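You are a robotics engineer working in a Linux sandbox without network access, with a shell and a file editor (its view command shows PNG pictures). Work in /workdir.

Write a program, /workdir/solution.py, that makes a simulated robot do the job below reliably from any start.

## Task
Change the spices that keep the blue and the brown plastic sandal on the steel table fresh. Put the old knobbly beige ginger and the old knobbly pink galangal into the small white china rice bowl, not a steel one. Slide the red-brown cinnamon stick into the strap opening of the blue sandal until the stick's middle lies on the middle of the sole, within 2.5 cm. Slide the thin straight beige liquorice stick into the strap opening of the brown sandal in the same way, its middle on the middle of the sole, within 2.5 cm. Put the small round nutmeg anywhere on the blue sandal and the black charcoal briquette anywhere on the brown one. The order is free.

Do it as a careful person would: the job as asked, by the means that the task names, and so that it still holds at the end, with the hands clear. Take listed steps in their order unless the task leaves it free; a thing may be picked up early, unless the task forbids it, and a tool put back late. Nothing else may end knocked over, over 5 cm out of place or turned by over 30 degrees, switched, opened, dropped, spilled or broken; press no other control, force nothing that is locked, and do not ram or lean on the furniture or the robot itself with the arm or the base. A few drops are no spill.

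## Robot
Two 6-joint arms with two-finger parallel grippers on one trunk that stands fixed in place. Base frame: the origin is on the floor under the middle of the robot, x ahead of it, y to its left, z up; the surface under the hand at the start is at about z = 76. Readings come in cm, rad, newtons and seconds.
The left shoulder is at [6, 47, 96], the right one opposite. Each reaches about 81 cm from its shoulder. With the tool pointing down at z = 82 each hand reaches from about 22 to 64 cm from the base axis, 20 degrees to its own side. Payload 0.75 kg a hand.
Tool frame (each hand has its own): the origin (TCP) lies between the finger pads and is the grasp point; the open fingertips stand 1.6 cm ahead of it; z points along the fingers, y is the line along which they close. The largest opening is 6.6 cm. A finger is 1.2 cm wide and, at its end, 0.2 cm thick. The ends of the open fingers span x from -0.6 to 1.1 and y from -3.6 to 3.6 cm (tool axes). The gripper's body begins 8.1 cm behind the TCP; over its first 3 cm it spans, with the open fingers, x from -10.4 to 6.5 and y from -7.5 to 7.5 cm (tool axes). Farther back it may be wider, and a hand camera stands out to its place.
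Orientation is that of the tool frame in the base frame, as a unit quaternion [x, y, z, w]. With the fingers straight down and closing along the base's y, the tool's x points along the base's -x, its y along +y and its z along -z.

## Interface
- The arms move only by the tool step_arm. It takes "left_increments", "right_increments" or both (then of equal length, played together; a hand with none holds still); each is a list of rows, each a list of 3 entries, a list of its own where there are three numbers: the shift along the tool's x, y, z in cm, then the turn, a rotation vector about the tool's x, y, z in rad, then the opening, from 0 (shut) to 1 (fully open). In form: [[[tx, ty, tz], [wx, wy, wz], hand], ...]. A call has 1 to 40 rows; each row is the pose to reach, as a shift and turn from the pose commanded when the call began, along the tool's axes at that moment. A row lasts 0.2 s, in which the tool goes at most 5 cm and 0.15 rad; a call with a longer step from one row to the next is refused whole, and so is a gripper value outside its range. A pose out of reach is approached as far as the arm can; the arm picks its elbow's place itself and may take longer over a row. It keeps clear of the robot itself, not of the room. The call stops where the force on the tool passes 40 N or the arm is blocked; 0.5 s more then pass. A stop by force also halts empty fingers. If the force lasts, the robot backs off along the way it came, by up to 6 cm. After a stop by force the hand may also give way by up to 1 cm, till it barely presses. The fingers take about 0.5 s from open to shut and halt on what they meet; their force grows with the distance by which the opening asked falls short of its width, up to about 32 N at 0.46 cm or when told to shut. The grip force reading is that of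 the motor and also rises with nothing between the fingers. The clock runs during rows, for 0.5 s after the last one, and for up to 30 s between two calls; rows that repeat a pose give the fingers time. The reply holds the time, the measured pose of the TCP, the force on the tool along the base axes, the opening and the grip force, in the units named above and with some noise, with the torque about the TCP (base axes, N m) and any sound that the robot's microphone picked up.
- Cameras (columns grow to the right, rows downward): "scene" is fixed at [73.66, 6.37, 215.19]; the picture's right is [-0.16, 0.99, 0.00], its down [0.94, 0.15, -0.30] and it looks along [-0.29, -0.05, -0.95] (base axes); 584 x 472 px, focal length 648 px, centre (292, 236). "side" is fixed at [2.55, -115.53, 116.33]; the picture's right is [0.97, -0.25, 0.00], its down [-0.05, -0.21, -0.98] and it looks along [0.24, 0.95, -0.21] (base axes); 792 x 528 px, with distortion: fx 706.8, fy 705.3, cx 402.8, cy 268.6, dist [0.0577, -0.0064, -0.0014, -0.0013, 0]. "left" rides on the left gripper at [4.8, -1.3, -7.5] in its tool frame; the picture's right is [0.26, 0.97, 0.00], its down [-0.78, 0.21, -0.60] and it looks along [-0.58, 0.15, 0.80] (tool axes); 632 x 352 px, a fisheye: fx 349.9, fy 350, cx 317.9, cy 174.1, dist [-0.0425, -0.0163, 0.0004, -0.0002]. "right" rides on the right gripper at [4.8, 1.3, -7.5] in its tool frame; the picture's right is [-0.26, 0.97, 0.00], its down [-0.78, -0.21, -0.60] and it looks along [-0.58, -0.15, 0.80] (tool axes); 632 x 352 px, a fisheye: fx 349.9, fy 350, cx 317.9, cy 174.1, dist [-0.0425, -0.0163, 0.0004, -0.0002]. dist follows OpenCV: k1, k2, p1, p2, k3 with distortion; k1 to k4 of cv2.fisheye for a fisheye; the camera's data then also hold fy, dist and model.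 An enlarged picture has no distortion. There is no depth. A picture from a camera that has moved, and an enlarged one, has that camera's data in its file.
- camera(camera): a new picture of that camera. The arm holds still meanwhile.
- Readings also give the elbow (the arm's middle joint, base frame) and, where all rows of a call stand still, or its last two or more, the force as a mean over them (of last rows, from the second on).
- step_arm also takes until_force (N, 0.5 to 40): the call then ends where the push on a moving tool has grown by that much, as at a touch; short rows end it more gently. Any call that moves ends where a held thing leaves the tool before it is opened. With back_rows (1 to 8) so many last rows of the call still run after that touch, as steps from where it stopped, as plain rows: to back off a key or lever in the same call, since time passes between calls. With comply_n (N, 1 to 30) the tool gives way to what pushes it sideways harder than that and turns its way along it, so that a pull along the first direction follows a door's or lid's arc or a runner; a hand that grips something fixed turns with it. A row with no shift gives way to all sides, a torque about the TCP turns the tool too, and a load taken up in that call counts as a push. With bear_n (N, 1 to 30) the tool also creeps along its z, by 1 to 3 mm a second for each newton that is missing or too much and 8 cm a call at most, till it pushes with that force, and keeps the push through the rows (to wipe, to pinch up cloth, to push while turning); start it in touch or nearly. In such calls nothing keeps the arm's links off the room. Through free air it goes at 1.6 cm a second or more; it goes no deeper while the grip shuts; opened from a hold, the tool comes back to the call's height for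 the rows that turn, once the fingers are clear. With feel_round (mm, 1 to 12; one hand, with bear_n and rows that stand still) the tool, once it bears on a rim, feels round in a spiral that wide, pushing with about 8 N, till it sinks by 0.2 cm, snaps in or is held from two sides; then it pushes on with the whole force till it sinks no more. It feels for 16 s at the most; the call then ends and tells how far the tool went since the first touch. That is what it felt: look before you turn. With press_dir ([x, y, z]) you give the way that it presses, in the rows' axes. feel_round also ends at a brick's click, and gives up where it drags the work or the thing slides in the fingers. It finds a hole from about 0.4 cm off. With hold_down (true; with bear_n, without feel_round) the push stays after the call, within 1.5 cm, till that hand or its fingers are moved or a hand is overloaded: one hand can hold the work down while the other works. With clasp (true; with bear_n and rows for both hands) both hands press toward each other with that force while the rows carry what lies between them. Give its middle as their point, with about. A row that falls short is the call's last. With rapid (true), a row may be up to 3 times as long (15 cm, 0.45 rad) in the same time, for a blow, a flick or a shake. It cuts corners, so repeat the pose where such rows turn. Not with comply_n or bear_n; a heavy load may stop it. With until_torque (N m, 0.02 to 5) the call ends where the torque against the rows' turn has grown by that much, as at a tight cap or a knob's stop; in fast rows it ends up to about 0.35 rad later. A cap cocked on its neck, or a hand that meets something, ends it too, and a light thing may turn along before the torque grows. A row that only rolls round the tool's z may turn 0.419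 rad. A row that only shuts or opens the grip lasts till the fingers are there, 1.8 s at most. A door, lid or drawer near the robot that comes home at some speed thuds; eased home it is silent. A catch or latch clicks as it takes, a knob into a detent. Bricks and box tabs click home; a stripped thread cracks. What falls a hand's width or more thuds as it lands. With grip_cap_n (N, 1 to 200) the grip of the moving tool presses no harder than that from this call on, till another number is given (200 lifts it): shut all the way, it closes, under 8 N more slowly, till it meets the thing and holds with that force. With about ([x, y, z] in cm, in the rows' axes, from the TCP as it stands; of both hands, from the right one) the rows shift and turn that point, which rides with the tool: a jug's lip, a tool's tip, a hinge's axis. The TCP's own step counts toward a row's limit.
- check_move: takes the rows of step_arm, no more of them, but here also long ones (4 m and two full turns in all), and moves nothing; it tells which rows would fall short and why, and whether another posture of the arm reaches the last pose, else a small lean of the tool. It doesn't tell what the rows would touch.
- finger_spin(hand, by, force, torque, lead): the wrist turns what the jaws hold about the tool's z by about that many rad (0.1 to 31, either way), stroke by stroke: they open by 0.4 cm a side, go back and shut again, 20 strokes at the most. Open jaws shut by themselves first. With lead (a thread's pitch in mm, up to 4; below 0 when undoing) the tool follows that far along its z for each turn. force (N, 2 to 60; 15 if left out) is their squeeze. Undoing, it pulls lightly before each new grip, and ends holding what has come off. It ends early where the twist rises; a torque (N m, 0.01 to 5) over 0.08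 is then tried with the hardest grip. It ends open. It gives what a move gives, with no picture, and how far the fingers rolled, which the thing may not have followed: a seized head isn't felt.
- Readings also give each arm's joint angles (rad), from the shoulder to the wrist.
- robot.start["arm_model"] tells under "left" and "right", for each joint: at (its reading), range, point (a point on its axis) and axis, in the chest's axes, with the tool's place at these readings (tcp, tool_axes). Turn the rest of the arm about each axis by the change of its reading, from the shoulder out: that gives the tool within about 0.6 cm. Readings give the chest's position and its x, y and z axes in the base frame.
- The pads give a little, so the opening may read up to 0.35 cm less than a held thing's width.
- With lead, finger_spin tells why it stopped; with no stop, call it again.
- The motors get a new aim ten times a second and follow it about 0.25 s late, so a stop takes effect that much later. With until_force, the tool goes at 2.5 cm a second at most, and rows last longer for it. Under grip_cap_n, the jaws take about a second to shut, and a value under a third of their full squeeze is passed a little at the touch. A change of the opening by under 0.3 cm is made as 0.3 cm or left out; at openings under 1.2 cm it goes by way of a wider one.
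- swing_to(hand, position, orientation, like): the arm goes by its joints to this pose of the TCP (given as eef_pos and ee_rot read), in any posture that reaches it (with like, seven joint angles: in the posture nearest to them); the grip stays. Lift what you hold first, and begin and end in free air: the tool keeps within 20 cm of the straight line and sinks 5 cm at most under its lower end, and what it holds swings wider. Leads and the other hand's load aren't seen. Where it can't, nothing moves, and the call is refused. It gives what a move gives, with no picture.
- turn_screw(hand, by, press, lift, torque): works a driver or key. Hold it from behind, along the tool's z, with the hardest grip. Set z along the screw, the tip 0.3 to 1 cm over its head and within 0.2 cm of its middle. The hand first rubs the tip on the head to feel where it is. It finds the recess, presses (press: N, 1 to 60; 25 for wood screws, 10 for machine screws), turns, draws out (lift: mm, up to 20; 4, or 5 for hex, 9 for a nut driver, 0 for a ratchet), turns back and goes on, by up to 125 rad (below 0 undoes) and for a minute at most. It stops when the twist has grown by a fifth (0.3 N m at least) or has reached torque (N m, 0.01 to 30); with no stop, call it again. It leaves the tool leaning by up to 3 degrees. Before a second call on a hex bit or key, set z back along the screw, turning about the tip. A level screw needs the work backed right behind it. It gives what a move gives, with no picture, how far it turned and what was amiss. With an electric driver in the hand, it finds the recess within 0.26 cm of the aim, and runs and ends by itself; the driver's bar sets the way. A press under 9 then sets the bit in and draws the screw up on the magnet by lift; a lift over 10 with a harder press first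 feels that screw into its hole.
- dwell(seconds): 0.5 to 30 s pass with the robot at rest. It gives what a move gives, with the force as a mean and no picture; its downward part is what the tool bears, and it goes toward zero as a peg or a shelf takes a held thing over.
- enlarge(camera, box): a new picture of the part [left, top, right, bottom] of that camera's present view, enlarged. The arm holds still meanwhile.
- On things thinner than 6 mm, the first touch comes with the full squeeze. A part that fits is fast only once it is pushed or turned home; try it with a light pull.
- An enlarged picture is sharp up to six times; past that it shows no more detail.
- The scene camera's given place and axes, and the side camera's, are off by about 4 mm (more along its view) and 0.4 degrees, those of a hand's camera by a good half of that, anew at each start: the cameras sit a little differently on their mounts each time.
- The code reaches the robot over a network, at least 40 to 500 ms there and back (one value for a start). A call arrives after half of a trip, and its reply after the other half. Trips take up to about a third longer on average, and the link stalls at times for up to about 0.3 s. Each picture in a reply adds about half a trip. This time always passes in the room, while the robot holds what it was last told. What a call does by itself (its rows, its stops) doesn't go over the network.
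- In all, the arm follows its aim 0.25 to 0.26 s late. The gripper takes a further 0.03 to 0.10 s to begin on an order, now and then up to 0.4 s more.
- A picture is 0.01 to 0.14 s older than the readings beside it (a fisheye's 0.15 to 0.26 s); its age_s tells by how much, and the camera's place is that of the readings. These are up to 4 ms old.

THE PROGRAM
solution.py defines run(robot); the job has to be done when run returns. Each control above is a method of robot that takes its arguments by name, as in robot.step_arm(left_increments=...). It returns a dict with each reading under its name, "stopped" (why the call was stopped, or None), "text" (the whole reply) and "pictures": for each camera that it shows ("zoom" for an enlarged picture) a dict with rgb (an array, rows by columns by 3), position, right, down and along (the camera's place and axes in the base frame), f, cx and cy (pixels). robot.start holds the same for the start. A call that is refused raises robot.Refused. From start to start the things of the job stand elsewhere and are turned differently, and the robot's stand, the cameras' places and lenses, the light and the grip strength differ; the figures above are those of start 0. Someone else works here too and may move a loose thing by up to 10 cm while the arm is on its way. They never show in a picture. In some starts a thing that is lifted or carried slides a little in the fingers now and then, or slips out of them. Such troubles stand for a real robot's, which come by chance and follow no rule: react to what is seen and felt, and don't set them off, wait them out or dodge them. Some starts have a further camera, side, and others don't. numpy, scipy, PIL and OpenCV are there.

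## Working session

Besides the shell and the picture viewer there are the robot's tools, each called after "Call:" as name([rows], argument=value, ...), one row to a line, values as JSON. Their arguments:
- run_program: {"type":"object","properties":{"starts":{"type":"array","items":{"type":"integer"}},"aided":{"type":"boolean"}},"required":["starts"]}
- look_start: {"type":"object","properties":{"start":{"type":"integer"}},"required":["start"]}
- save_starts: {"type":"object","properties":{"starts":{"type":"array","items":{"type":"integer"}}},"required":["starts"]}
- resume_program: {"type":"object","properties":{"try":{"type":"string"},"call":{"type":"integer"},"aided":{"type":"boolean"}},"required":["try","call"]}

Start 0 reads:
clock: 0.0
left_eef_pos: [32.8, 13.4, 105.3]
left_ee_rot: [0.0, 1.0, 0.005, -0.003]
left_ft_force: [1.0, -0.7, 0.4]
left_moment: [0.04, 0.03, 0.02]
left_gripper_width: 6.6
left_gripper_force: 0.0
left_joint angles: [0.897, 0.253, 0.0, 1.26, 0.0, 1.641, 0.897]
left_elbow: [14.29, 36.61, 123.5]
right_eef_pos: [33.2, -12.35, 102.2]
right_ee_rot: [-0.001, 1.0, -0.005, -0.004]
right_ft_force: [-0.1, 0.2, 0.4]
right_moment: [0.03, -0.01, -0.01]
right_gripper_width: 6.6
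right_gripper_force: 0.0
right_joint angles: [0.906, 0.291, 0.0, 1.309, 0.0, 1.553, 0.904]
right_elbow: [14.81, -35.69, 123.02]
chest position: [-0.0, 0.01, 96.0]
chest axes: [[1.0, 0.0004, 0.0], [-0.0004, 1.0, 0.0], [0.0, 0.0, 1.0]]
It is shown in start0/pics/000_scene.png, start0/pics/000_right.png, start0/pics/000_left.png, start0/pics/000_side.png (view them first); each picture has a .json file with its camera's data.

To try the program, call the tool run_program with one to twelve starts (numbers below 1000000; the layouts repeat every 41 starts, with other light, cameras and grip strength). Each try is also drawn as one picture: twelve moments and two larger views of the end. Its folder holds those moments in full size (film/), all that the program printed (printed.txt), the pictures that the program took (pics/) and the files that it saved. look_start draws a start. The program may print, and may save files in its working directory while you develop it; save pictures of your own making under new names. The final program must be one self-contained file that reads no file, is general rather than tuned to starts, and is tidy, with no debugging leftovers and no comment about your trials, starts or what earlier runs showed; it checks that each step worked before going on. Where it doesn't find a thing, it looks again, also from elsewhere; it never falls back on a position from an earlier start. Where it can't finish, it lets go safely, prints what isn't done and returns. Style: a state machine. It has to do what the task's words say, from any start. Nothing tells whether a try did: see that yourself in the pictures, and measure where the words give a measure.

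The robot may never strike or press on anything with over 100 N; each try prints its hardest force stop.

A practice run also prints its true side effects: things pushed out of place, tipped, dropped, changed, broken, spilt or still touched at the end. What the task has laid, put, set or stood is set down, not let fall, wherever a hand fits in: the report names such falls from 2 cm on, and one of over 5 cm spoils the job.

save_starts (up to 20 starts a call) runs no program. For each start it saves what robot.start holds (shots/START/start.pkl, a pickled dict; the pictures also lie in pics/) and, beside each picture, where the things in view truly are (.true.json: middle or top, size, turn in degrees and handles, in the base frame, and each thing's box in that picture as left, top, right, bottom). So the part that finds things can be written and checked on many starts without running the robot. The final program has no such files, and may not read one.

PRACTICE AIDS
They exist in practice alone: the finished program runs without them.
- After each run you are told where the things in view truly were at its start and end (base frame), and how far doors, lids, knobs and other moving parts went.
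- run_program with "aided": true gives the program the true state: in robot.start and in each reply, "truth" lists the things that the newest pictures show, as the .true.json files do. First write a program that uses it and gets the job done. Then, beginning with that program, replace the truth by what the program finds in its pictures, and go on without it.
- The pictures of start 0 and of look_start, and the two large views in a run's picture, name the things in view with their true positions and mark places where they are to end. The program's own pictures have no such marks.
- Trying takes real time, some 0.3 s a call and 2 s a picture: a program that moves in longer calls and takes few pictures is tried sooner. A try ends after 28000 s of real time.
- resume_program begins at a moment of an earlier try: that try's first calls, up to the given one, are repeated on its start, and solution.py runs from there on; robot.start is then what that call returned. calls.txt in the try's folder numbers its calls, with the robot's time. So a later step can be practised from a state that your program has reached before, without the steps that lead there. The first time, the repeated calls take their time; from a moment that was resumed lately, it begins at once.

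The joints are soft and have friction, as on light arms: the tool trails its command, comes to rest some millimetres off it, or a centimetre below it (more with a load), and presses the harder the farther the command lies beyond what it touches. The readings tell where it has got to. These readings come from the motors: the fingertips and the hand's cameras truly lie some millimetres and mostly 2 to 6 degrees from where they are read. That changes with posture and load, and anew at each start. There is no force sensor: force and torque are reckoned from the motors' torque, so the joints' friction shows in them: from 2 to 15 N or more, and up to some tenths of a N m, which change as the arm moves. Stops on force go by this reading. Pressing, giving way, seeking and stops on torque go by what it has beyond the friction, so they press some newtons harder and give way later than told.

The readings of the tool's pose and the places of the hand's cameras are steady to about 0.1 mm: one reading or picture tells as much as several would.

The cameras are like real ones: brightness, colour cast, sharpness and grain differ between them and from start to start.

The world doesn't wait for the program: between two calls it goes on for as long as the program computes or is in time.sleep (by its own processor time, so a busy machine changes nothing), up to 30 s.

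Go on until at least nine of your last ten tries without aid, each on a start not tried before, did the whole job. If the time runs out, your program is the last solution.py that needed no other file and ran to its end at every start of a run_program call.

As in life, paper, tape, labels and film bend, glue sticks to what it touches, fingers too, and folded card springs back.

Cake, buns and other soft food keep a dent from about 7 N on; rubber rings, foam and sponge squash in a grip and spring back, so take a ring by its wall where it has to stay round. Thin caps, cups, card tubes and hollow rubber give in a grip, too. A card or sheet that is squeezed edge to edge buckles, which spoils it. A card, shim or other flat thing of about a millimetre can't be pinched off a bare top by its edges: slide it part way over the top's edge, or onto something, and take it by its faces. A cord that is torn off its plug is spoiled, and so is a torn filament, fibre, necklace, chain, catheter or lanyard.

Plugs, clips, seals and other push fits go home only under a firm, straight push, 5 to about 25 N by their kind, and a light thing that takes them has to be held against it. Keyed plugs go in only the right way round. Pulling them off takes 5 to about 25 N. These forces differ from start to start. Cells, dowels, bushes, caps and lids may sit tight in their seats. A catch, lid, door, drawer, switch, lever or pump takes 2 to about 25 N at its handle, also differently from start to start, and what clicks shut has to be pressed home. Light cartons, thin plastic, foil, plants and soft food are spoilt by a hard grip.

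```bash
cd /workdir; ls -laR . | head -60; nproc; free -g; python3 -c "import sys, numpy, scipy, cv2, PIL; print(sys.version, numpy.__version__, scipy.__version__, cv2.__version__, PIL.__version__)"; pip list 2>/dev/null
```

```text
.:
total 16
drwxr-xr-x  4 agent agent 4096 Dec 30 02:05 .
drwxr-xr-x 22 root  root  4096 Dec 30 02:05 ..
drwxr-xr-x  2 agent agent 4096 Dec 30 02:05 pics
drwxr-xr-x  3 agent agent 4096 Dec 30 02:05 start0

./pics:
total 8
drwxr-xr-x 2 agent agent 4096 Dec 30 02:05 .
drwxr-xr-x 4 agent agent 4096 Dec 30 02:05 ..

./start0:
total 12
drwxr-xr-x 3 agent agent 4096 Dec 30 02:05 .
drwxr-xr-x 4 agent agent 4096 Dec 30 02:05 ..
drwxr-xr-x 2 agent agent 4096 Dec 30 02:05 pics

./start0/pics:
total 1792
drwxr-xr-x 2 agent agent   4096 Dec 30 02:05 .
drwxr-xr-x 3 agent agent   4096 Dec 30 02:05 ..
-rw-r--r-- 1 agent agent    273 Jan  1  1970 000_left.json
-rw-r--r-- 1 agent agent 358937 Jan  1  1970 000_left.png
-rw-r--r-- 1 agent agent    275 Jan  1  1970 000_right.json
-rw-r--r-- 1 agent agent 340874 Jan  1  1970 000_right.png
-rw-r--r-- 1 agent agent    194 Jan  1  1970 000_scene.json
-rw-r--r-- 1 agent agent 439675 Jan  1  1970 000_scene.png
-rw-r--r-- 1 agent agent    275 Jan  1  1970 000_side.json
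-rw-r--r-- 1 agent agent 662712 Jan  1  1970 000_side.png
2
               total        used        free      shared  buff/cache   available
Mem:               3           0           3           0           0           3
Swap:              0           0           0
3.13.15 (main, Aug  5 2026, 12:25:43) [GCC 15.3.0] 2.3.5 1.16.1 4.12.0 12.3.0
```

View /workdir/start0/pics/000_scene.png

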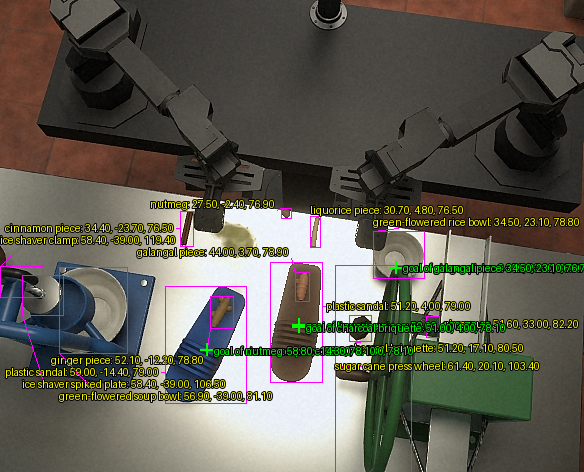

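View /workdir/start0/pics/000_right.png

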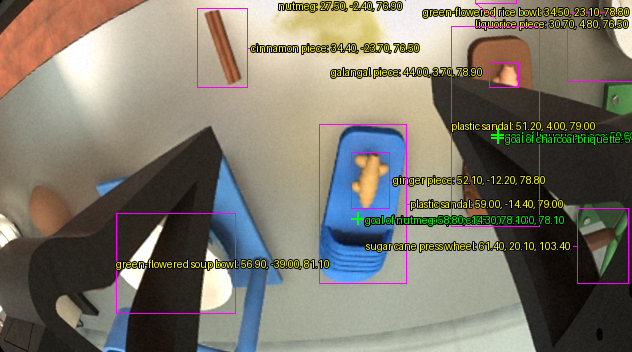

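View /workdir/start0/pics/000_left.png

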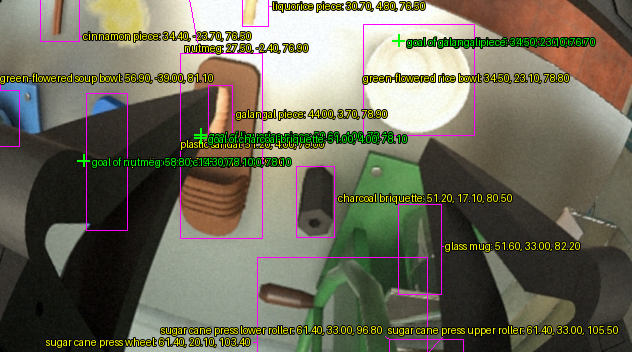

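View /workdir/start0/pics/000_side.png

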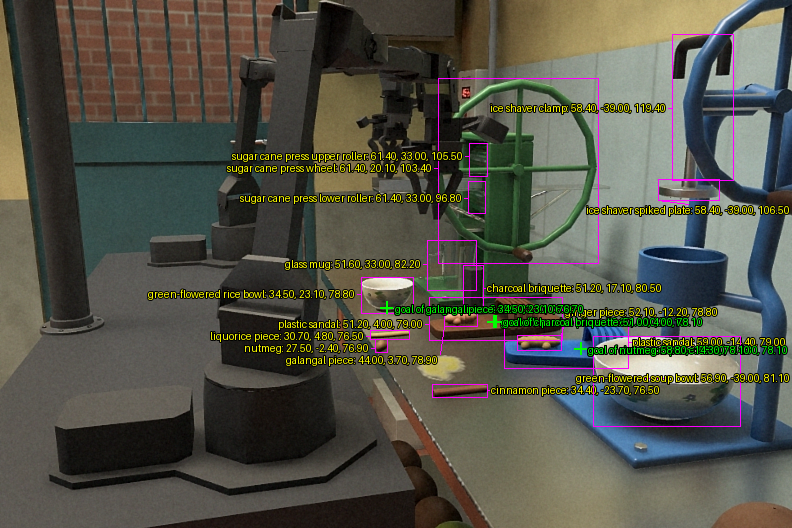

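Call:
save_starts(starts=[0,1,2,3,4,5,6,7,8,9,10,11,12,13,14,15,16,17,18,19])

```text
shots/0: start.pkl, pics/000_scene.true.json, pics/000_right.true.json, pics/000_left.true.json, pics/000_side.true.json
shots/1: start.pkl, pics/000_scene.true.json, pics/000_right.true.json, pics/000_left.true.json, pics/000_side.true.json
shots/2: start.pkl, pics/000_scene.true.json, pics/000_right.true.json, pics/000_left.true.json, pics/000_side.true.json
shots/3: start.pkl, pics/000_scene.true.json, pics/000_right.true.json, pics/000_left.true.json, pics/000_side.true.json
shots/4: start.pkl, pics/000_scene.true.json, pics/000_right.true.json, pics/000_left.true.json, pics/000_side.true.json
shots/5: start.pkl, pics/000_scene.true.json, pics/000_right.true.json, pics/000_left.true.json, pics/000_side.true.json
shots/6: start.pkl, pics/000_scene.true.json, pics/000_right.true.json, pics/000_left.true.json, pics/000_side.true.json
shots/7: start.pkl, pics/000_scene.true.json, pics/000_right.true.json, pics/000_left.true.json, pics/000_side.true.json
shots/8: start.pkl, pics/000_scene.true.json, pics/000_right.true.json, pics/000_left.true.json, pics/000_side.true.json
shots/9: start.pkl, pics/000_scene.true.json, pics/000_right.true.json, pics/000_left.true.json, pics/000_side.true.json
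shots/10: start.pkl, pics/000_scene.true.json, pics/000_right.true.json, pics/000_left.true.json, pics/000_side.true.json
shots/11: start.pkl, pics/000_scene.true.json, pics/000_right.true.json, pics/000_left.true.json, pics/000_side.true.json
shots/12: start.pkl, pics/000_scene.true.json, pics/000_right.true.json, pics/000_left.true.json, pics/000_side.true.json
shots/13: start.pkl, pics/000_scene.true.json, pics/000_right.true.json, pics/000_left.true.json, pics/000_side.true.json
shots/14: start.pkl, pics/000_scene.true.json, pics/000_right.true.json, pics/000_left.true.json, pics/000_side.true.json
shots/15: start.pkl, pics/000_scene.true.json, pics/000_right.true.json, pics/000_left.true.json, pics/000_side.true.json
shots/16: start.pkl, pics/000_scene.true.json, pics/000_right.true.json, pics/000_left.true.json, pics/000_side.true.json
shots/17: start.pkl, pics/000_scene.true.json, pics/000_right.true.json, pics/000_left.true.json, pics/000_side.true.json
shots/18: start.pkl, pics/000_scene.true.json, pics/000_right.true.json, pics/000_left.true.json, pics/000_side.true.json
shots/19: start.pkl, pics/000_scene.true.json, pics/000_right.true.json, pics/000_left.true.json, pics/000_side.true.json
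```

```bash
cd /workdir; cat start0/pics/*.json
```

```text
{"position": [28.12, 12.04, 112.78], "right": [-0.2565, 0.9665, 0.0107], "down": [0.7801, 0.2004, 0.5927], "along": [0.5708, 0.1604, -0.8053], "f": 349.9, "cx": 317.9, "cy": 174.1, "fy": 350.0, "dist": [-0.0425, -0.0163, 0.0004, -0.0002], "model": "fisheye", "age_s": 0.18}{"position": [28.4, -11.08, 109.66], "right": [0.2542, 0.9671, -0.012], "down": [0.7812, -0.1979, 0.5921], "along": [0.5703, -0.1599, -0.8058], "f": 349.9, "cx": 317.9, "cy": 174.1, "fy": 350.0, "dist": [-0.0425, -0.0163, 0.0004, -0.0002], "model": "fisheye", "age_s": 0.195}{"position": [73.66, 6.37, 215.19], "right": [-0.156, 0.9878, 0.0], "down": [0.9427, 0.1489, -0.2985], "along": [-0.2949, -0.0466, -0.9544], "f": 648.4, "cx": 292.0, "cy": 236.0, "age_s": 0.051}{"position": [2.55, -115.53, 116.33], "right": [0.9689, -0.2473, 0.0], "down": [-0.0529, -0.2074, -0.9768], "along": [0.2416, 0.9465, -0.214], "f": 706.8, "cx": 402.8, "cy": 268.6, "fy": 705.3, "dist": [0.0577, -0.0064, -0.0014, -0.0013, 0], "model": "radial", "age_s": 0.05}
```

```bash
cd /workdir; ls shots/0 shots/0/pics; cat shots/0/pics/000_scene.true.json; echo; python3 -c "
import pickle, numpy as np
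s=pickle.load(open('shots/0/start.pkl','rb'))
for k,v in s.items():
    if k=='pictures':
        for c,p in v.items(): print(c,{a:(b.shape if hasattr(b,'shape') else b) for a,b in p.items()})
    else: print(k,':',v)
"
```

```text
shots/0:
pics
start.pkl

shots/0/pics:
000_left.json
000_left.png
000_left.true.json
000_right.json
000_right.png
000_right.true.json
000_scene.json
000_scene.png
000_scene.true.json
000_side.json
000_side.png
000_side.true.json
{"time_s": 0.0, "things": [{"name": "ginger piece", "centre": [52.1, -12.2, 78.8], "size": [7.1, 3.9, 2.1], "yaw": 163.0, "tilt": 0, "foot_top_z": [77.8, 79.9], "box": [210, 296, 233, 328]}, {"name": "green-flowered rice bowl", "centre": [34.5, 23.1, 78.8], "size": [10.8, 10.3, 5.6], "yaw": 46.0, "tilt": 0, "foot_top_z": [76.0, 81.6], "box": [373, 231, 424, 278]}, {"name": "galangal piece", "centre": [44.0, 3.7, 78.9], "size": [6.1, 3.0, 2.3], "yaw": -180.0, "tilt": 0, "foot_top_z": [77.8, 80.1], "box": [295, 272, 309, 301]}, {"name": "cinnamon piece", "centre": [34.4, -23.7, 76.5], "size": [8.0, 1.5, 1.0], "yaw": -180.0, "tilt": 0, "foot_top_z": [76.0, 77.0], "box": [180, 211, 193, 246]}, {"name": "plastic sandal", "centre": [59.0, -14.4, 79.0], "size": [25.5, 10.2, 6.0], "yaw": -17.0, "tilt": 0, "foot_top_z": [76.0, 82.0], "box": [165, 286, 246, 403]}, {"name": "liquorice piece", "centre": [30.7, 4.8, 76.5], "size": [7.1, 1.5, 0.9], "yaw": -180.0, "tilt": 0, "foot_top_z": [76.0, 76.9], "box": [310, 216, 320, 247]}, {"name": "plastic sandal", "centre": [51.2, 4.0, 79.0], "size": [25.5, 10.2, 6.0], "yaw": 0.0, "tilt": 0, "foot_top_z": [76.0, 82.0], "box": [270, 262, 322, 382]}, {"name": "nutmeg", "centre": [27.5, -2.4, 76.9], "size": [2.6, 2.0, 1.9], "yaw": -127.0, "tilt": 0, "foot_top_z": [76.0, 77.9], "box": [281, 208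, 291, 218]}, {"name": "charcoal briquette", "centre": [51.2, 17.1, 80.5], "size": [4.0, 3.5, 9.0], "yaw": 88.0, "tilt": 0, "foot_top_z": [76.0, 85.0], "box": [349, 315, 371, 341]}, {"name": "sugar cane press wheel", "centre": [61.4, 20.1, 103.4], "handles": [[61.4, 16.0, 87.5]], "moves": "turns", "axis": [0.0, 1.0, 0.0], "pivot": [61.4, 21.5, 104.5], "now": 0.0, "shut_open": [0.0, 360.0], "box": [335, 265, 411, 472]}, {"name": "sugar cane press upper roller", "centre": [61.4, 33.0, 105.5], "moves": "turns", "axis": [0.0, 1.0, 0.0], "pivot": [61.4, 33.0, 105.5], "now": 0.0, "shut_open": [0.0, 360.0]}, {"name": "sugar cane press lower roller", "centre": [61.4, 33.0, 96.8], "moves": "turns", "axis": [0.0, 1.0, 0.0], "pivot": [61.4, 33.0, 96.8], "now": -0.0, "shut_open": [0.0, 360.0]}, {"name": "ice shaver spiked plate", "centre": [58.4, -39.0, 106.5], "moves": "turns", "axis": [0.0, 0.0, 1.0], "pivot": [58.4, -39.0, 106.5], "now": 0.0, "shut_open": [0.0, 360.0], "box": [22, 275, 63, 315]}, {"name": "glass mug", "centre": [51.6, 33.0, 82.2], "size": [11.6, 7.6, 10.0], "yaw": -180.0, "tilt": 0, "foot_top_z": [77.2, 87.2], "box": [426, 316, 439, 337]}, {"name": "ice shaver clamp", "centre": [58.4, -39.0, 119.4], "handles": [[58.4, -39.0, 124.0]], "moves": "slides", "axis": [0.0, 0.0, -1.0], "now": 0.0, "shut_open": [0.0, 8.5], "box": [0, 266, 43, 297]}, {"name": "green-flowered soup bowl", "centre": [56.9, -39.0, 81.1], "size": [17.6, 16.7, 7.5], "yaw": 90.0, "tilt": 0, "foot_top_z": [77.4, 84.9], "box": [59, 267, 127, 353]}]}
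stopped : None
text : clock: 0.0
left_eef_pos: [32.8, 13.4, 105.3]
left_ee_rot: [0.0, 1.0, 0.005, -0.003]
left_ft_force: [1.0, -0.7, 0.4]
left_moment: [0.04, 0.03, 0.02]
left_gripper_width: 6.6
left_gripper_force: 0.0
left_joint angles: [0.897, 0.253, 0.0, 1.26, 0.0, 1.641, 0.897]
left_elbow: [14.29, 36.61, 123.5]
right_eef_pos: [33.2, -12.35, 102.2]
right_ee_rot: [-0.001, 1.0, -0.005, -0.004]
right_ft_force: [-0.1, 0.2, 0.4]
right_moment: [0.03, -0.01, -0.01]
right_gripper_width: 6.6
right_gripper_force: 0.0
right_joint angles: [0.906, 0.291, 0.0, 1.309, 0.0, 1.553, 0.904]
right_elbow: [14.81, -35.69, 123.02]
chest position: [-0.0, 0.01, 96.0]
chest axes: [[1.0, 0.0004, 0.0], [-0.0004, 1.0, 0.0], [0.0, 0.0, 1.0]]
clock : 0.0
left_eef_pos : [32.8, 13.4, 105.3]
left_ee_rot : [0.0, 1.0, 0.005, -0.003]
left_ft_force : [1.0, -0.7, 0.4]
left_moment : [0.04, 0.03, 0.02]
left_gripper_width : 6.6
left_gripper_force : 0.0
left_joint angles : [0.897, 0.253, 0.0, 1.26, 0.0, 1.641, 0.897]
left_elbow : [14.29, 36.61, 123.5]
right_eef_pos : [33.2, -12.35, 102.2]
right_ee_rot : [-0.001, 1.0, -0.005, -0.004]
right_ft_force : [-0.1, 0.2, 0.4]
right_moment : [0.03, -0.01, -0.01]
right_gripper_width : 6.6
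right_gripper_force : 0.0
right_joint angles : [0.906, 0.291, 0.0, 1.309, 0.0, 1.553, 0.904]
right_elbow : [14.81, -35.69, 123.02]
chest position : [-0.0, 0.01, 96.0]
chest axes : [[1.0, 0.0004, 0.0], [-0.0004, 1.0, 0.0], [0.0, 0.0, 1.0]]
scene {'position': (3,), 'right': (3,), 'down': (3,), 'along': (3,), 'f': 648.4, 'cx': 292.0, 'cy': 236.0, 'age_s': 0.051, 'rgb': (472, 584, 3)}
right {'position': (3,), 'right': (3,), 'down': (3,), 'along': (3,), 'f': 349.9, 'cx': 317.9, 'cy': 174.1, 'fy': 350.0, 'dist': (4,), 'model': 'fisheye', 'age_s': 0.195, 'rgb': (352, 632, 3)}
left {'position': (3,), 'right': (3,), 'down': (3,), 'along': (3,), 'f': 349.9, 'cx': 317.9, 'cy': 174.1, 'fy': 350.0, 'dist': (4,), 'model': 'fisheye', 'age_s': 0.18, 'rgb': (352, 632, 3)}
side {'position': (3,), 'right': (3,), 'down': (3,), 'along': (3,), 'f': 706.8, 'cx': 402.8, 'cy': 268.6, 'fy': 705.3, 'dist': (5,), 'model': 'radial', 'age_s': 0.05, 'rgb': (528, 792, 3)}
arm_model : {'left': {'at': [0.89797, 0.25377, 0.0, 1.25943, -0.00052, 1.64043, 0.8964], 'range': [[-3.05433, 3.05433], [-1.81514, 1.22173], [0.0, 0.0], [0.03491, 3.10669], [-3.05433, 3.05433], [-1.8326, 2.19911], [-3.05433, 3.05433]], 'point': [[6.0, 47.0, -4.8], [6.0, 47.0, 0.0], [6.0, 47.0, 0.0], [14.29, 36.6, 27.54], [26.73, 20.99, 28.69], [32.95, 13.18, 29.27], [32.88, 13.28, 18.8]], 'axis': [[0.0, 0.0, -1.0], [0.782, 0.6232, 0.0], [0.0, 0.0, 0.0], [0.782, 0.6232, 0.0], [-0.6222, 0.7807, -0.0575], [0.782, 0.6233, 0.0005], [0.0072, -0.0098, 0.9999]], 'slides': [False, False, False, False, False, False, False], 'tcp': [32.82, 13.38, 9.3], 'tool_axes': [[-1.0, 0.0007, 0.0064], [0.0007, 1.0, 0.0098], [-0.0064, 0.0098, -0.9999]]}, 'right': {'at': [0.90513, 0.2906, 0.0, 1.3097, 0.00017, 1.55369, 0.90391], 'range': [[-3.05433, 3.05433],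 [-1.81514, 1.22173], [0.0, 0.0], [0.03491, 3.10669], [-3.05433, 3.05433], [-1.8326, 2.19911], [-3.05433, 3.05433]], 'point': [[6.0, -47.0, -4.81], [6.0, -47.0, 0.0], [6.0, -47.0, 0.0], [14.83, -35.75, 27.04], [27.18, -20.03, 26.44], [33.35, -12.17, 26.15], [33.27, -12.27, 15.68]], 'axis': [[0.0, 0.0, 1.0], [-0.7865, 0.6176, 0.0], [0.0, 0.0, 0.0], [-0.7865, 0.6176, 0.0], [0.6173, 0.7862, -0.0296], [-0.7865, 0.6176, 0.0001], [-0.0078, -0.0098, -0.9999]], 'slides': [False, False, False, False, False, False, False], 'tcp': [33.2, -12.36, 6.18], 'tool_axes': [[-1.0, -0.0005, 0.007], [-0.0006, 1.0, -0.0098], [-0.007, -0.0098, -0.9999]]}}
```

Call:
save_starts(starts=[20,21,22,23,24,25,26,27,28,29,30])

```text
shots/20: start.pkl, pics/000_scene.true.json, pics/000_right.true.json, pics/000_left.true.json, pics/000_side.true.json
shots/21: start.pkl, pics/000_scene.true.json, pics/000_right.true.json, pics/000_left.true.json, pics/000_side.true.json
shots/22: start.pkl, pics/000_scene.true.json, pics/000_right.true.json, pics/000_left.true.json, pics/000_side.true.json
shots/23: start.pkl, pics/000_scene.true.json, pics/000_right.true.json, pics/000_left.true.json, pics/000_side.true.json
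shots/24: start.pkl, pics/000_scene.true.json, pics/000_right.true.json, pics/000_left.true.json, pics/000_side.true.json
shots/25: start.pkl, pics/000_scene.true.json, pics/000_right.true.json, pics/000_left.true.json, pics/000_side.true.json
shots/26: start.pkl, pics/000_scene.true.json, pics/000_right.true.json, pics/000_left.true.json, pics/000_side.true.json
shots/27: start.pkl, pics/000_scene.true.json, pics/000_right.true.json, pics/000_left.true.json, pics/000_side.true.json
shots/28: start.pkl, pics/000_scene.true.json, pics/000_right.true.json, pics/000_left.true.json, pics/000_side.true.json
shots/29: start.pkl, pics/000_scene.true.json, pics/000_right.true.json, pics/000_left.true.json, pics/000_side.true.json
shots/30: start.pkl, pics/000_scene.true.json, pics/000_right.true.json, pics/000_left.true.json, pics/000_side.true.json
```

```bash
cd /workdir; mkdir -p dev view; cat > dev/mont.py <<'E'
import pickle, numpy as np, cv2, sys
def load(i): return pickle.load(open(f'/workdir/shots/{i}/start.pkl','rb'))
def mont(ims, cols, name):
    h=max(i.shape[0] for i in ims); w=max(i.shape[1] for i in ims)
    rows=(len(ims)+cols-1)//cols
    M=np.zeros((rows*h,cols*w,3),np.uint8)
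    for k,i in enumerate(ims):
        M[k//cols*h:k//cols*h+i.shape[0],k%cols*w:k%cols*w+i.shape[1]]=i
    cv2.imwrite(name,M[:,:,::-1])
if __name__=='__main__':
    cam=sys.argv[1]; ids=[int(a) for a in sys.argv[3:]]
    ims=[]
    for i in ids:
        im=load(i)['pictures'][cam]['rgb'].copy()
        cv2.putText(im,str(i),(5,20),0,0.7,(255,255,0),2); ims.append(im)
    mont(ims,3,sys.argv[2])
E
python3 dev/mont.py scene view/s0.png 0 1 2 3 4 5 6 7 8; python3 dev/mont.py scene view/s1.png 9 10 11 12 13 14 15 16 17
python3 - <<'E'
import json,pickle,glob
for i in range(31):
    s=pickle.load(open(f'shots/{i}/start.pkl','rb'))
    T={}
    for f in sorted(glob.glob(f'shots/{i}/pics/*.true.json')):
        for t in json.load(open(f))['things']:
            T[(t['name'],tuple(t['centre']))]=t
    print(i,list(s['pictures']),s['left_eef_pos'],s['right_eef_pos'], s['pictures']['scene']['position'], s['chest position'])
    if i<8:
      for k in sorted(T):
        t=T[k]
        print('    ',t['name'],t['centre'],t.get('size'),t.get('yaw'),t.get('tilt'),t.get('foot_top_z'))
E
```

```text
0 ['scene', 'right', 'left', 'side'] [32.8, 13.4, 105.3] [33.2, -12.35, 102.2] [ 73.66   6.37 215.19] [-0.0, 0.01, 96.0]
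     charcoal briquette [51.2, 17.1, 80.5] [4.0, 3.5, 9.0] 88.0 0 [76.0, 85.0]
     cinnamon piece [34.4, -23.7, 76.5] [8.0, 1.5, 1.0] -180.0 0 [76.0, 77.0]
     galangal piece [44.0, 3.7, 78.9] [6.1, 3.0, 2.3] -180.0 0 [77.8, 80.1]
     ginger piece [52.1, -12.2, 78.8] [7.1, 3.9, 2.1] 163.0 0 [77.8, 79.9]
     glass mug [51.6, 33.0, 82.2] [11.6, 7.6, 10.0] -180.0 0 [77.2, 87.2]
     green-flowered rice bowl [34.5, 23.1, 78.8] [10.8, 10.3, 5.6] 46.0 0 [76.0, 81.6]
     green-flowered soup bowl [56.9, -39.0, 81.1] [17.6, 16.7, 7.5] 90.0 0 [77.4, 84.9]
     ice shaver clamp [58.4, -39.0, 119.4] None None None None
     ice shaver spiked plate [58.4, -39.0, 106.5] None None None None
     liquorice piece [30.7, 4.8, 76.5] [7.1, 1.5, 0.9] -180.0 0 [76.0, 76.9]
     nutmeg [27.5, -2.4, 76.9] [2.6, 2.0, 1.9] -127.0 0 [76.0, 77.9]
     plastic sandal [51.2, 4.0, 79.0] [25.5, 10.2, 6.0] 0.0 0 [76.0, 82.0]
     plastic sandal [59.0, -14.4, 79.0] [25.5, 10.2, 6.0] -17.0 0 [76.0, 82.0]
     sugar cane press lower roller [61.4, 33.0, 96.8] None None None None
     sugar cane press upper roller [61.4, 33.0, 105.5] None None None None
     sugar cane press wheel [61.4, 20.1, 103.4] None None None None
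1 ['scene', 'right', 'left', 'side'] [35.1, 22.71, 107.99] [28.15, -7.0, 106.74] [ 45.57   1.59 179.98] [0.0, -0.01, 96.0]
     charcoal briquette [53.9, 23.7, 80.5] [4.0, 3.5, 9.0] 117.0 0 [76.0, 85.0]
     cinnamon piece [37.6, -13.4, 76.5] [8.0, 1.5, 1.0] -180.0 0 [76.0, 77.0]
     galangal piece [44.0, 13.7, 78.9] [6.1, 3.0, 2.3] -180.0 0 [77.8, 80.1]
     ginger piece [38.7, -2.8, 78.8] [7.1, 3.9, 2.1] -180.0 0 [77.8, 79.9]
     glass mug [51.6, 43.0, 82.2] [11.6, 7.6, 10.0] -180.0 0 [77.2, 87.2]
     green-flowered rice bowl [42.2, 27.7, 78.8] [10.8, 10.3, 5.6] 0.0 0 [76.0, 81.6]
     green-flowered soup bowl [56.9, -29.0, 81.1] [17.6, 16.7, 7.5] 90.0 0 [77.4, 84.9]
     ice shaver clamp [58.4, -29.0, 119.4] None None None None
     ice shaver spiked plate [58.4, -29.0, 106.5] None None None None
     liquorice piece [36.4, 6.2, 76.5] [7.1, 1.5, 0.9] -180.0 0 [76.0, 76.9]
     nutmeg [30.1, -18.9, 76.9] [2.6, 2.0, 1.9] 79.0 0 [76.0, 77.9]
     plastic sandal [46.0, -2.8, 79.0] [25.5, 10.2, 6.0] 0.0 0 [76.0, 82.0]
     plastic sandal [51.2, 14.0, 79.0] [25.5, 10.2, 6.0] 0.0 0 [76.0, 82.0]
     sugar cane press lower roller [61.4, 43.0, 96.8] None None None None
     sugar cane press upper roller [61.4, 43.0, 105.5] None None None None
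     sugar cane press wheel [61.4, 30.1, 103.4] None None None None
2 ['scene', 'right', 'left', 'side'] [36.99, 19.61, 102.41] [33.99, -9.77, 100.1] [ 79.66  22.29 206.91] [0.01, -0.0, 96.0]
     charcoal briquette [43.7, 13.4, 80.5] [4.0, 3.5, 9.0] 96.0 0 [76.0, 85.0]
     cinnamon piece [42.6, -13.0, 76.5] [8.0, 1.5, 1.0] -180.0 0 [76.0, 77.0]
     galangal piece [54.3, 13.3, 78.9] [6.1, 3.0, 2.3] -171.0 0 [77.8, 80.1]
     ginger piece [45.2, -4.6, 78.8] [7.1, 3.9, 2.1] 179.0 0 [77.8, 79.9]
     glass mug [51.6, 43.0, 82.2] [11.6, 7.6, 10.0] -180.0 0 [77.2, 87.2]
     green-flowered rice bowl [37.8, 28.2, 78.8] [10.8, 10.3, 5.6] 119.0 0 [76.0, 81.6]
     green-flowered soup bowl [56.9, -29.0, 81.1] [17.6, 16.7, 7.5] 90.0 0 [77.4, 84.9]
     ice shaver clamp [58.4, -29.0, 119.4] None None None None
     ice shaver spiked plate [58.4, -29.0, 106.5] None None None None
     liquorice piece [30.4, -4.1, 76.5] [7.1, 1.5, 0.9] 180.0 0 [76.0, 76.9]
     nutmeg [30.2, 8.6, 76.9] [2.6, 2.0, 1.9] -33.0 0 [76.0, 77.9]
     plastic sandal [52.4, -4.8, 79.0] [25.5, 10.2, 6.0] -1.0 0 [76.0, 82.0]
     plastic sandal [61.4, 14.7, 79.0] [25.5, 10.2, 6.0] 9.0 0 [76.0, 82.0]
     sugar cane press lower roller [61.4, 43.0, 96.8] None None None None
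     sugar cane press upper roller [61.4, 43.0, 105.5] None None None None
     sugar cane press wheel [61.4, 30.0, 103.4] None None None None
3 ['scene', 'right', 'left', 'side'] [27.48, 9.26, 107.35] [29.97, -18.95, 112.2] [ 60.82   7.24 176.69] [-0.0, 0.0, 96.03]
     charcoal briquette [57.8, 15.2, 80.5] [4.0, 3.5, 9.0] -154.0 0 [76.0, 85.0]
     cinnamon piece [46.9, -22.4, 76.5] [8.0, 1.5, 1.0] -180.0 0 [76.0, 77.0]
     galangal piece [54.3, 3.0, 78.9] [6.1, 3.0, 2.3] -1.0 0 [77.8, 80.1]
     ginger piece [49.0, -13.0, 78.8] [7.1, 3.9, 2.1] -180.0 0 [77.8, 79.9]
     green-flowered rice bowl [41.4, 23.6, 78.8] [10.8, 10.3, 5.6] 55.0 0 [76.0, 81.6]
     ice shaver clamp [63.4, -39.0, 119.4] None None None None
     ice shaver spiked plate [63.4, -39.0, 106.5] None None None None
     liquorice piece [37.4, -4.9, 76.5] [7.1, 1.5, 0.9] -180.0 0 [76.0, 76.9]
     nutmeg [34.7, -25.4, 76.9] [2.6, 2.0, 1.9] 37.0 0 [76.0, 77.9]
     plastic sandal [47.0, 2.8, 79.0] [25.5, 10.2, 6.0] 179.0 0 [76.0, 82.0]
     plastic sandal [56.3, -13.0, 79.0] [25.5, 10.2, 6.0] 0.0 0 [76.0, 82.0]
     sugar cane press wheel [66.4, 20.1, 103.4] None None None None
4 ['scene', 'right', 'left', 'side'] [37.47, 18.45, 100.15] [34.37, -8.39, 103.85] [ 62.54  34.99 176.83] [-0.0, -0.01, 96.01]
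     charcoal briquette [53.8, 24.4, 80.5] [4.0, 3.5, 9.0] -95.0 0 [76.0, 85.0]
     cinnamon piece [39.4, -26.2, 76.5] [8.0, 1.5, 1.0] -180.0 0 [76.0, 77.0]
     galangal piece [54.6, 9.8, 78.9] [6.1, 3.0, 2.3] -163.0 0 [77.8, 80.1]
     ginger piece [58.6, -10.6, 78.8] [7.1, 3.9, 2.1] 7.0 0 [77.8, 79.9]
     glass mug [51.6, 43.0, 82.2] [11.6, 7.6, 10.0] -180.0 0 [77.2, 87.2]
     green-flowered rice bowl [37.3, 38.0, 78.8] [10.8, 10.3, 5.6] 105.0 0 [76.0, 81.6]
     green-flowered soup bowl [56.9, -29.0, 81.1] [17.6, 16.7, 7.5] 90.0 0 [77.4, 84.9]
     ice shaver clamp [58.4, -29.0, 119.4] None None None None
     ice shaver spiked plate [58.4, -29.0, 106.5] None None None None
     liquorice piece [33.2, 15.3, 76.5] [7.1, 1.5, 0.9] 180.0 0 [76.0, 76.9]
     nutmeg [30.0, -14.6, 76.9] [2.6, 2.0, 1.9] -115.0 0 [76.0, 77.9]
     plastic sandal [51.4, -11.4, 79.0] [25.5, 10.2, 6.0] -173.0 0 [76.0, 82.0]
     plastic sandal [61.4, 12.3, 79.0] [25.5, 10.2, 6.0] 17.0 0 [76.0, 82.0]
     sugar cane press lower roller [61.4, 43.0, 96.8] None None None None
     sugar cane press upper roller [61.4, 43.0, 105.5] None None None None
     sugar cane press wheel [61.4, 30.0, 103.4] None None None None
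5 ['scene', 'right', 'left', 'side'] [34.6, 23.53, 109.38] [28.46, -5.51, 104.36] [ 58.07  31.65 174.58] [0.01, 0.0, 95.99]
     charcoal briquette [33.7, 26.5, 80.5] [4.0, 3.5, 9.0] -148.0 0 [76.0, 85.0]
     cinnamon piece [37.5, -26.3, 76.5] [8.0, 1.5, 1.0] -180.0 0 [76.0, 77.0]
     galangal piece [58.8, 25.4, 78.9] [6.1, 3.0, 2.3] 106.0 0 [77.8, 80.1]
     ginger piece [44.9, -4.7, 78.8] [7.1, 3.9, 2.1] 166.0 0 [77.8, 79.9]
     glass mug [51.6, 43.0, 82.2] [11.6, 7.6, 10.0] -180.0 0 [77.2, 87.2]
     green-flowered rice bowl [33.3, 38.7, 78.8] [10.8, 10.3, 5.6] 101.0 0 [76.0, 81.6]
     green-flowered soup bowl [56.9, -29.0, 81.1] [17.6, 16.7, 7.5] 90.0 0 [77.4, 84.9]
     ice shaver clamp [58.4, -29.0, 119.4] None None None None
     ice shaver spiked plate [58.4, -29.0, 106.5] None None None None
     liquorice piece [31.4, 9.2, 76.5] [7.1, 1.5, 0.9] -180.0 0 [76.0, 76.9]
     nutmeg [27.6, -8.4, 76.9] [2.6, 2.0, 1.9] 79.0 0 [76.0, 77.9]
     plastic sandal [51.9, -6.5, 79.0] [25.5, 10.2, 6.0] -14.0 0 [76.0, 82.0]
     plastic sandal [61.1, 18.5, 79.0] [25.5, 10.2, 6.0] -74.0 0 [76.0, 82.0]
     sugar cane press lower roller [61.4, 43.0, 96.8] None None None None
     sugar cane press upper roller [61.4, 43.0, 105.5] None None None None
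     sugar cane press wheel [61.4, 30.1, 103.4] None None None None
6 ['scene', 'right', 'left', 'side'] [29.64, 19.4, 111.1] [35.07, -68.47, 100.66] [ 54.41  12.43 196.34] [-0.01, 0.0, 96.0]
     charcoal briquette [37.3, 19.1, 80.5] [4.0, 3.5, 9.0] -161.0 0 [76.0, 85.0]
     cinnamon piece [32.9, -12.6, 76.5] [8.0, 1.5, 1.0] -180.0 0 [76.0, 77.0]
     coconut grater [69.9, -80.0, 92.0] [23.0, 23.1, 31.9] -90.0 0 [76.0, 107.9]
     coconut grater burr [54.4, -80.0, 97.0] None None None None
     coconut half [49.4, -57.0, 78.5] [11.2, 11.2, 5.1] 90.0 0 [76.0, 81.1]
     coconut half [64.4, -57.0, 78.5] [11.2, 11.2, 5.1] 90.0 0 [76.0, 81.1]
     galangal piece [65.8, 15.1, 78.9] [6.1, 3.0, 2.3] 4.0 0 [77.8, 80.1]
     ginger piece [54.7, -11.5, 78.8] [7.1, 3.9, 2.1] -131.0 0 [77.8, 79.9]
     green-flowered rice bowl [36.1, 39.1, 78.8] [10.8, 10.3, 5.6] -137.0 0 [76.0, 81.6]
     ice shaver wheel [58.4, -42.4, 116.0] None None None None
     liquorice piece [33.3, 1.1, 76.5] [7.1, 1.5, 0.9] 180.0 0 [76.0, 76.9]
     nutmeg [34.9, -5.9, 76.9] [2.6, 2.0, 1.9] -71.0 0 [76.0, 77.9]
     plastic sandal [58.6, 14.3, 79.0] [25.5, 10.2, 6.0] -176.0 0 [76.0, 82.0]
     plastic sandal [59.5, -6.0, 79.0] [25.5, 10.2, 6.0] 49.0 0 [76.0, 82.0]
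     steel bowl [51.9, -80.0, 79.1] [16.0, 15.2, 6.1] 90.0 0 [76.0, 82.1]
     sugar cane press wheel [61.4, 30.0, 103.4] None None None None
7 ['scene', 'right', 'left', 'side'] [28.08, 7.26, 107.65] [31.04, -17.14, 105.19] [ 37.47  -5.78 181.67] [0.01, -0.0, 95.99]
     charcoal briquette [54.2, 14.9, 80.5] [4.0, 3.5, 9.0] 49.0 0 [76.0, 85.0]
     cinnamon piece [37.1, -34.6, 76.5] [8.0, 1.5, 1.0] -180.0 0 [76.0, 77.0]
     galangal piece [44.0, 3.7, 78.9] [6.1, 3.0, 2.3] 180.0 0 [77.8, 80.1]
     ginger piece [44.0, -13.0, 78.8] [7.1, 3.9, 2.1] 180.0 0 [77.8, 79.9]
     glass mug [51.6, 33.0, 82.2] [11.6, 7.6, 10.0] -180.0 0 [77.2, 87.2]
     green-flowered rice bowl [37.3, 33.0, 78.8] [10.8, 10.3, 5.6] -152.0 0 [76.0, 81.6]
     green-flowered soup bowl [56.9, -39.0, 81.1] [17.6, 16.7, 7.5] 90.0 0 [77.4, 84.9]
     ice shaver clamp [58.4, -39.0, 119.4] None None None None
     ice shaver spiked plate [58.4, -39.0, 106.5] None None None None
     liquorice piece [32.9, -9.7, 76.5] [7.1, 1.5, 0.9] 180.0 0 [76.0, 76.9]
     nutmeg [37.6, -3.7, 76.9] [2.6, 2.0, 1.9] 165.0 0 [76.0, 77.9]
     plastic sandal [51.3, -13.0, 79.0] [25.5, 10.2, 6.0] 0.0 0 [76.0, 82.0]
     plastic sandal [51.3, 4.0, 79.0] [25.5, 10.2, 6.0] 0.0 0 [76.0, 82.0]
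     sugar cane press lower roller [61.4, 33.0, 96.8] None None None None
     sugar cane press upper roller [61.4, 33.0, 105.5] None None None None
     sugar cane press wheel [61.4, 20.0, 103.4] None None None None
8 ['scene', 'right', 'left', 'side'] [35.07, 4.68, 99.97] [36.56, -39.6, 105.18] [ 14.07 -14.37 174.45] [0.01, -0.01, 96.0]
9 ['scene', 'right', 'left', 'side'] [27.35, 9.57, 107.58] [32.22, -14.64, 106.15] [ 60.12  -3.36 180.35] [-0.0, -0.0, 96.0]
10 ['scene', 'right', 'left', 'side'] [31.75, 15.65, 103.5] [37.49, -18.49, 100.16] [ 38.97  33.59 214.27] [-0.0, 0.01, 96.0]
11 ['scene', 'right', 'left', 'side'] [39.26, 24.69, 103.27] [28.29, -6.24, 105.61] [ 63.29  17.9  173.52] [0.0, -0.0, 96.0]
12 ['scene', 'right', 'left', 'side'] [30.46, 18.06, 108.8] [28.16, -7.02, 106.55] [ 73.92 -11.78 206.05] [0.0, 0.0, 96.02]
13 ['scene', 'right', 'left', 'side'] [32.34, 14.56, 105.94] [33.88, -10.19, 100.14] [ 53.76  -7.42 178.85] [-0.01, -0.02, 96.0]
14 ['scene', 'right', 'left', 'side'] [36.8, 19.93, 104.26] [37.98, -17.5, 100.2] [ 60.06  -6.03 179.33] [-0.0, -0.0, 96.02]
15 ['scene', 'right', 'left', 'side'] [34.94, 5.87, 102.23] [34.92, -23.05, 106.0] [ 59.86  -6.09 211.83] [-0.01, -0.01, 95.99]
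16 ['scene', 'right', 'left', 'side'] [33.88, 10.52, 100.09] [36.25, -20.92, 102.48] [ 58.85 -31.04 176.37] [-0.01, 0.0, 96.0]
17 ['scene', 'right', 'left', 'side'] [28.86, 3.03, 107.27] [38.32, -40.4, 105.56] [ 61.16 -19.61 169.43] [0.01, 0.0, 96.0]
18 ['scene', 'right', 'left', 'side'] [33.99, 10.0, 102.19] [36.6, -20.38, 104.79] [ 67.95  -5.63 179.94] [-0.01, -0.01, 96.01]
19 ['scene', 'right', 'left', 'side'] [33.39, 11.94, 105.02] [34.01, -24.31, 107.35] [ 37.03  18.43 182.79] [-0.02, -0.01, 96.0]
20 ['scene', 'right', 'left', 'side'] [34.75, 6.64, 100.03] [32.81, -26.0, 112.35] [ 37.21   0.53 175.97] [-0.0, 0.0, 96.01]
21 ['scene', 'right', 'left', 'side'] [35.13, 1.94, 99.91] [34.19, -24.15, 106.52] [ 50.53  24.92 175.43] [0.01, 0.01, 96.01]
22 ['scene', 'right', 'left', 'side'] [36.98, 19.55, 102.48] [34.83, -6.0, 100.02] [ 63.84   7.3  178.03] [0.01, -0.01, 96.01]
23 ['scene', 'right', 'left', 'side'] [35.01, 5.0, 100.01] [30.29, -18.39, 112.7] [ 17.08 -35.71 209.1 ] [-0.0, -0.03, 96.0]
24 ['scene', 'right', 'left', 'side'] [31.7, 15.8, 104.39] [33.69, -10.88, 103.57] [ 70.11  -1.26 204.24] [0.0, 0.02, 96.01]
25 ['scene', 'right', 'left', 'side'] [34.82, 6.28, 102.77] [30.53, -18.07, 109.01] [ 53.9   -5.86 185.82] [-0.01, 0.0, 96.01]
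26 ['scene', 'right', 'left', 'side'] [29.05, -0.36, 104.84] [38.99, -32.42, 104.21] [ 75.84  -6.79 177.25] [0.04, 0.01, 95.99]
27 ['scene', 'right', 'left', 'side'] [34.99, 5.49, 102.73] [33.49, -25.17, 108.79] [ 51.11  -2.59 181.79] [0.02, 0.01, 95.99]
28 ['scene', 'right', 'left', 'side'] [28.85, 30.37, 107.96] [29.0, -0.53, 105.74] [ 46.15   5.19 176.11] [0.01, 0.01, 96.01]
29 ['scene', 'right', 'left', 'side'] [26.42, 11.94, 109.31] [35.28, -68.37, 99.98] [ 29.27  -9.07 194.72] [0.01, 0.0, 96.0]
30 ['scene', 'right', 'left', 'side'] [35.43, 1.05, 99.93] [19.81, -70.06, 111.71] [ 50.22 -12.64 188.94] [-0.0, -0.02, 96.01]
```

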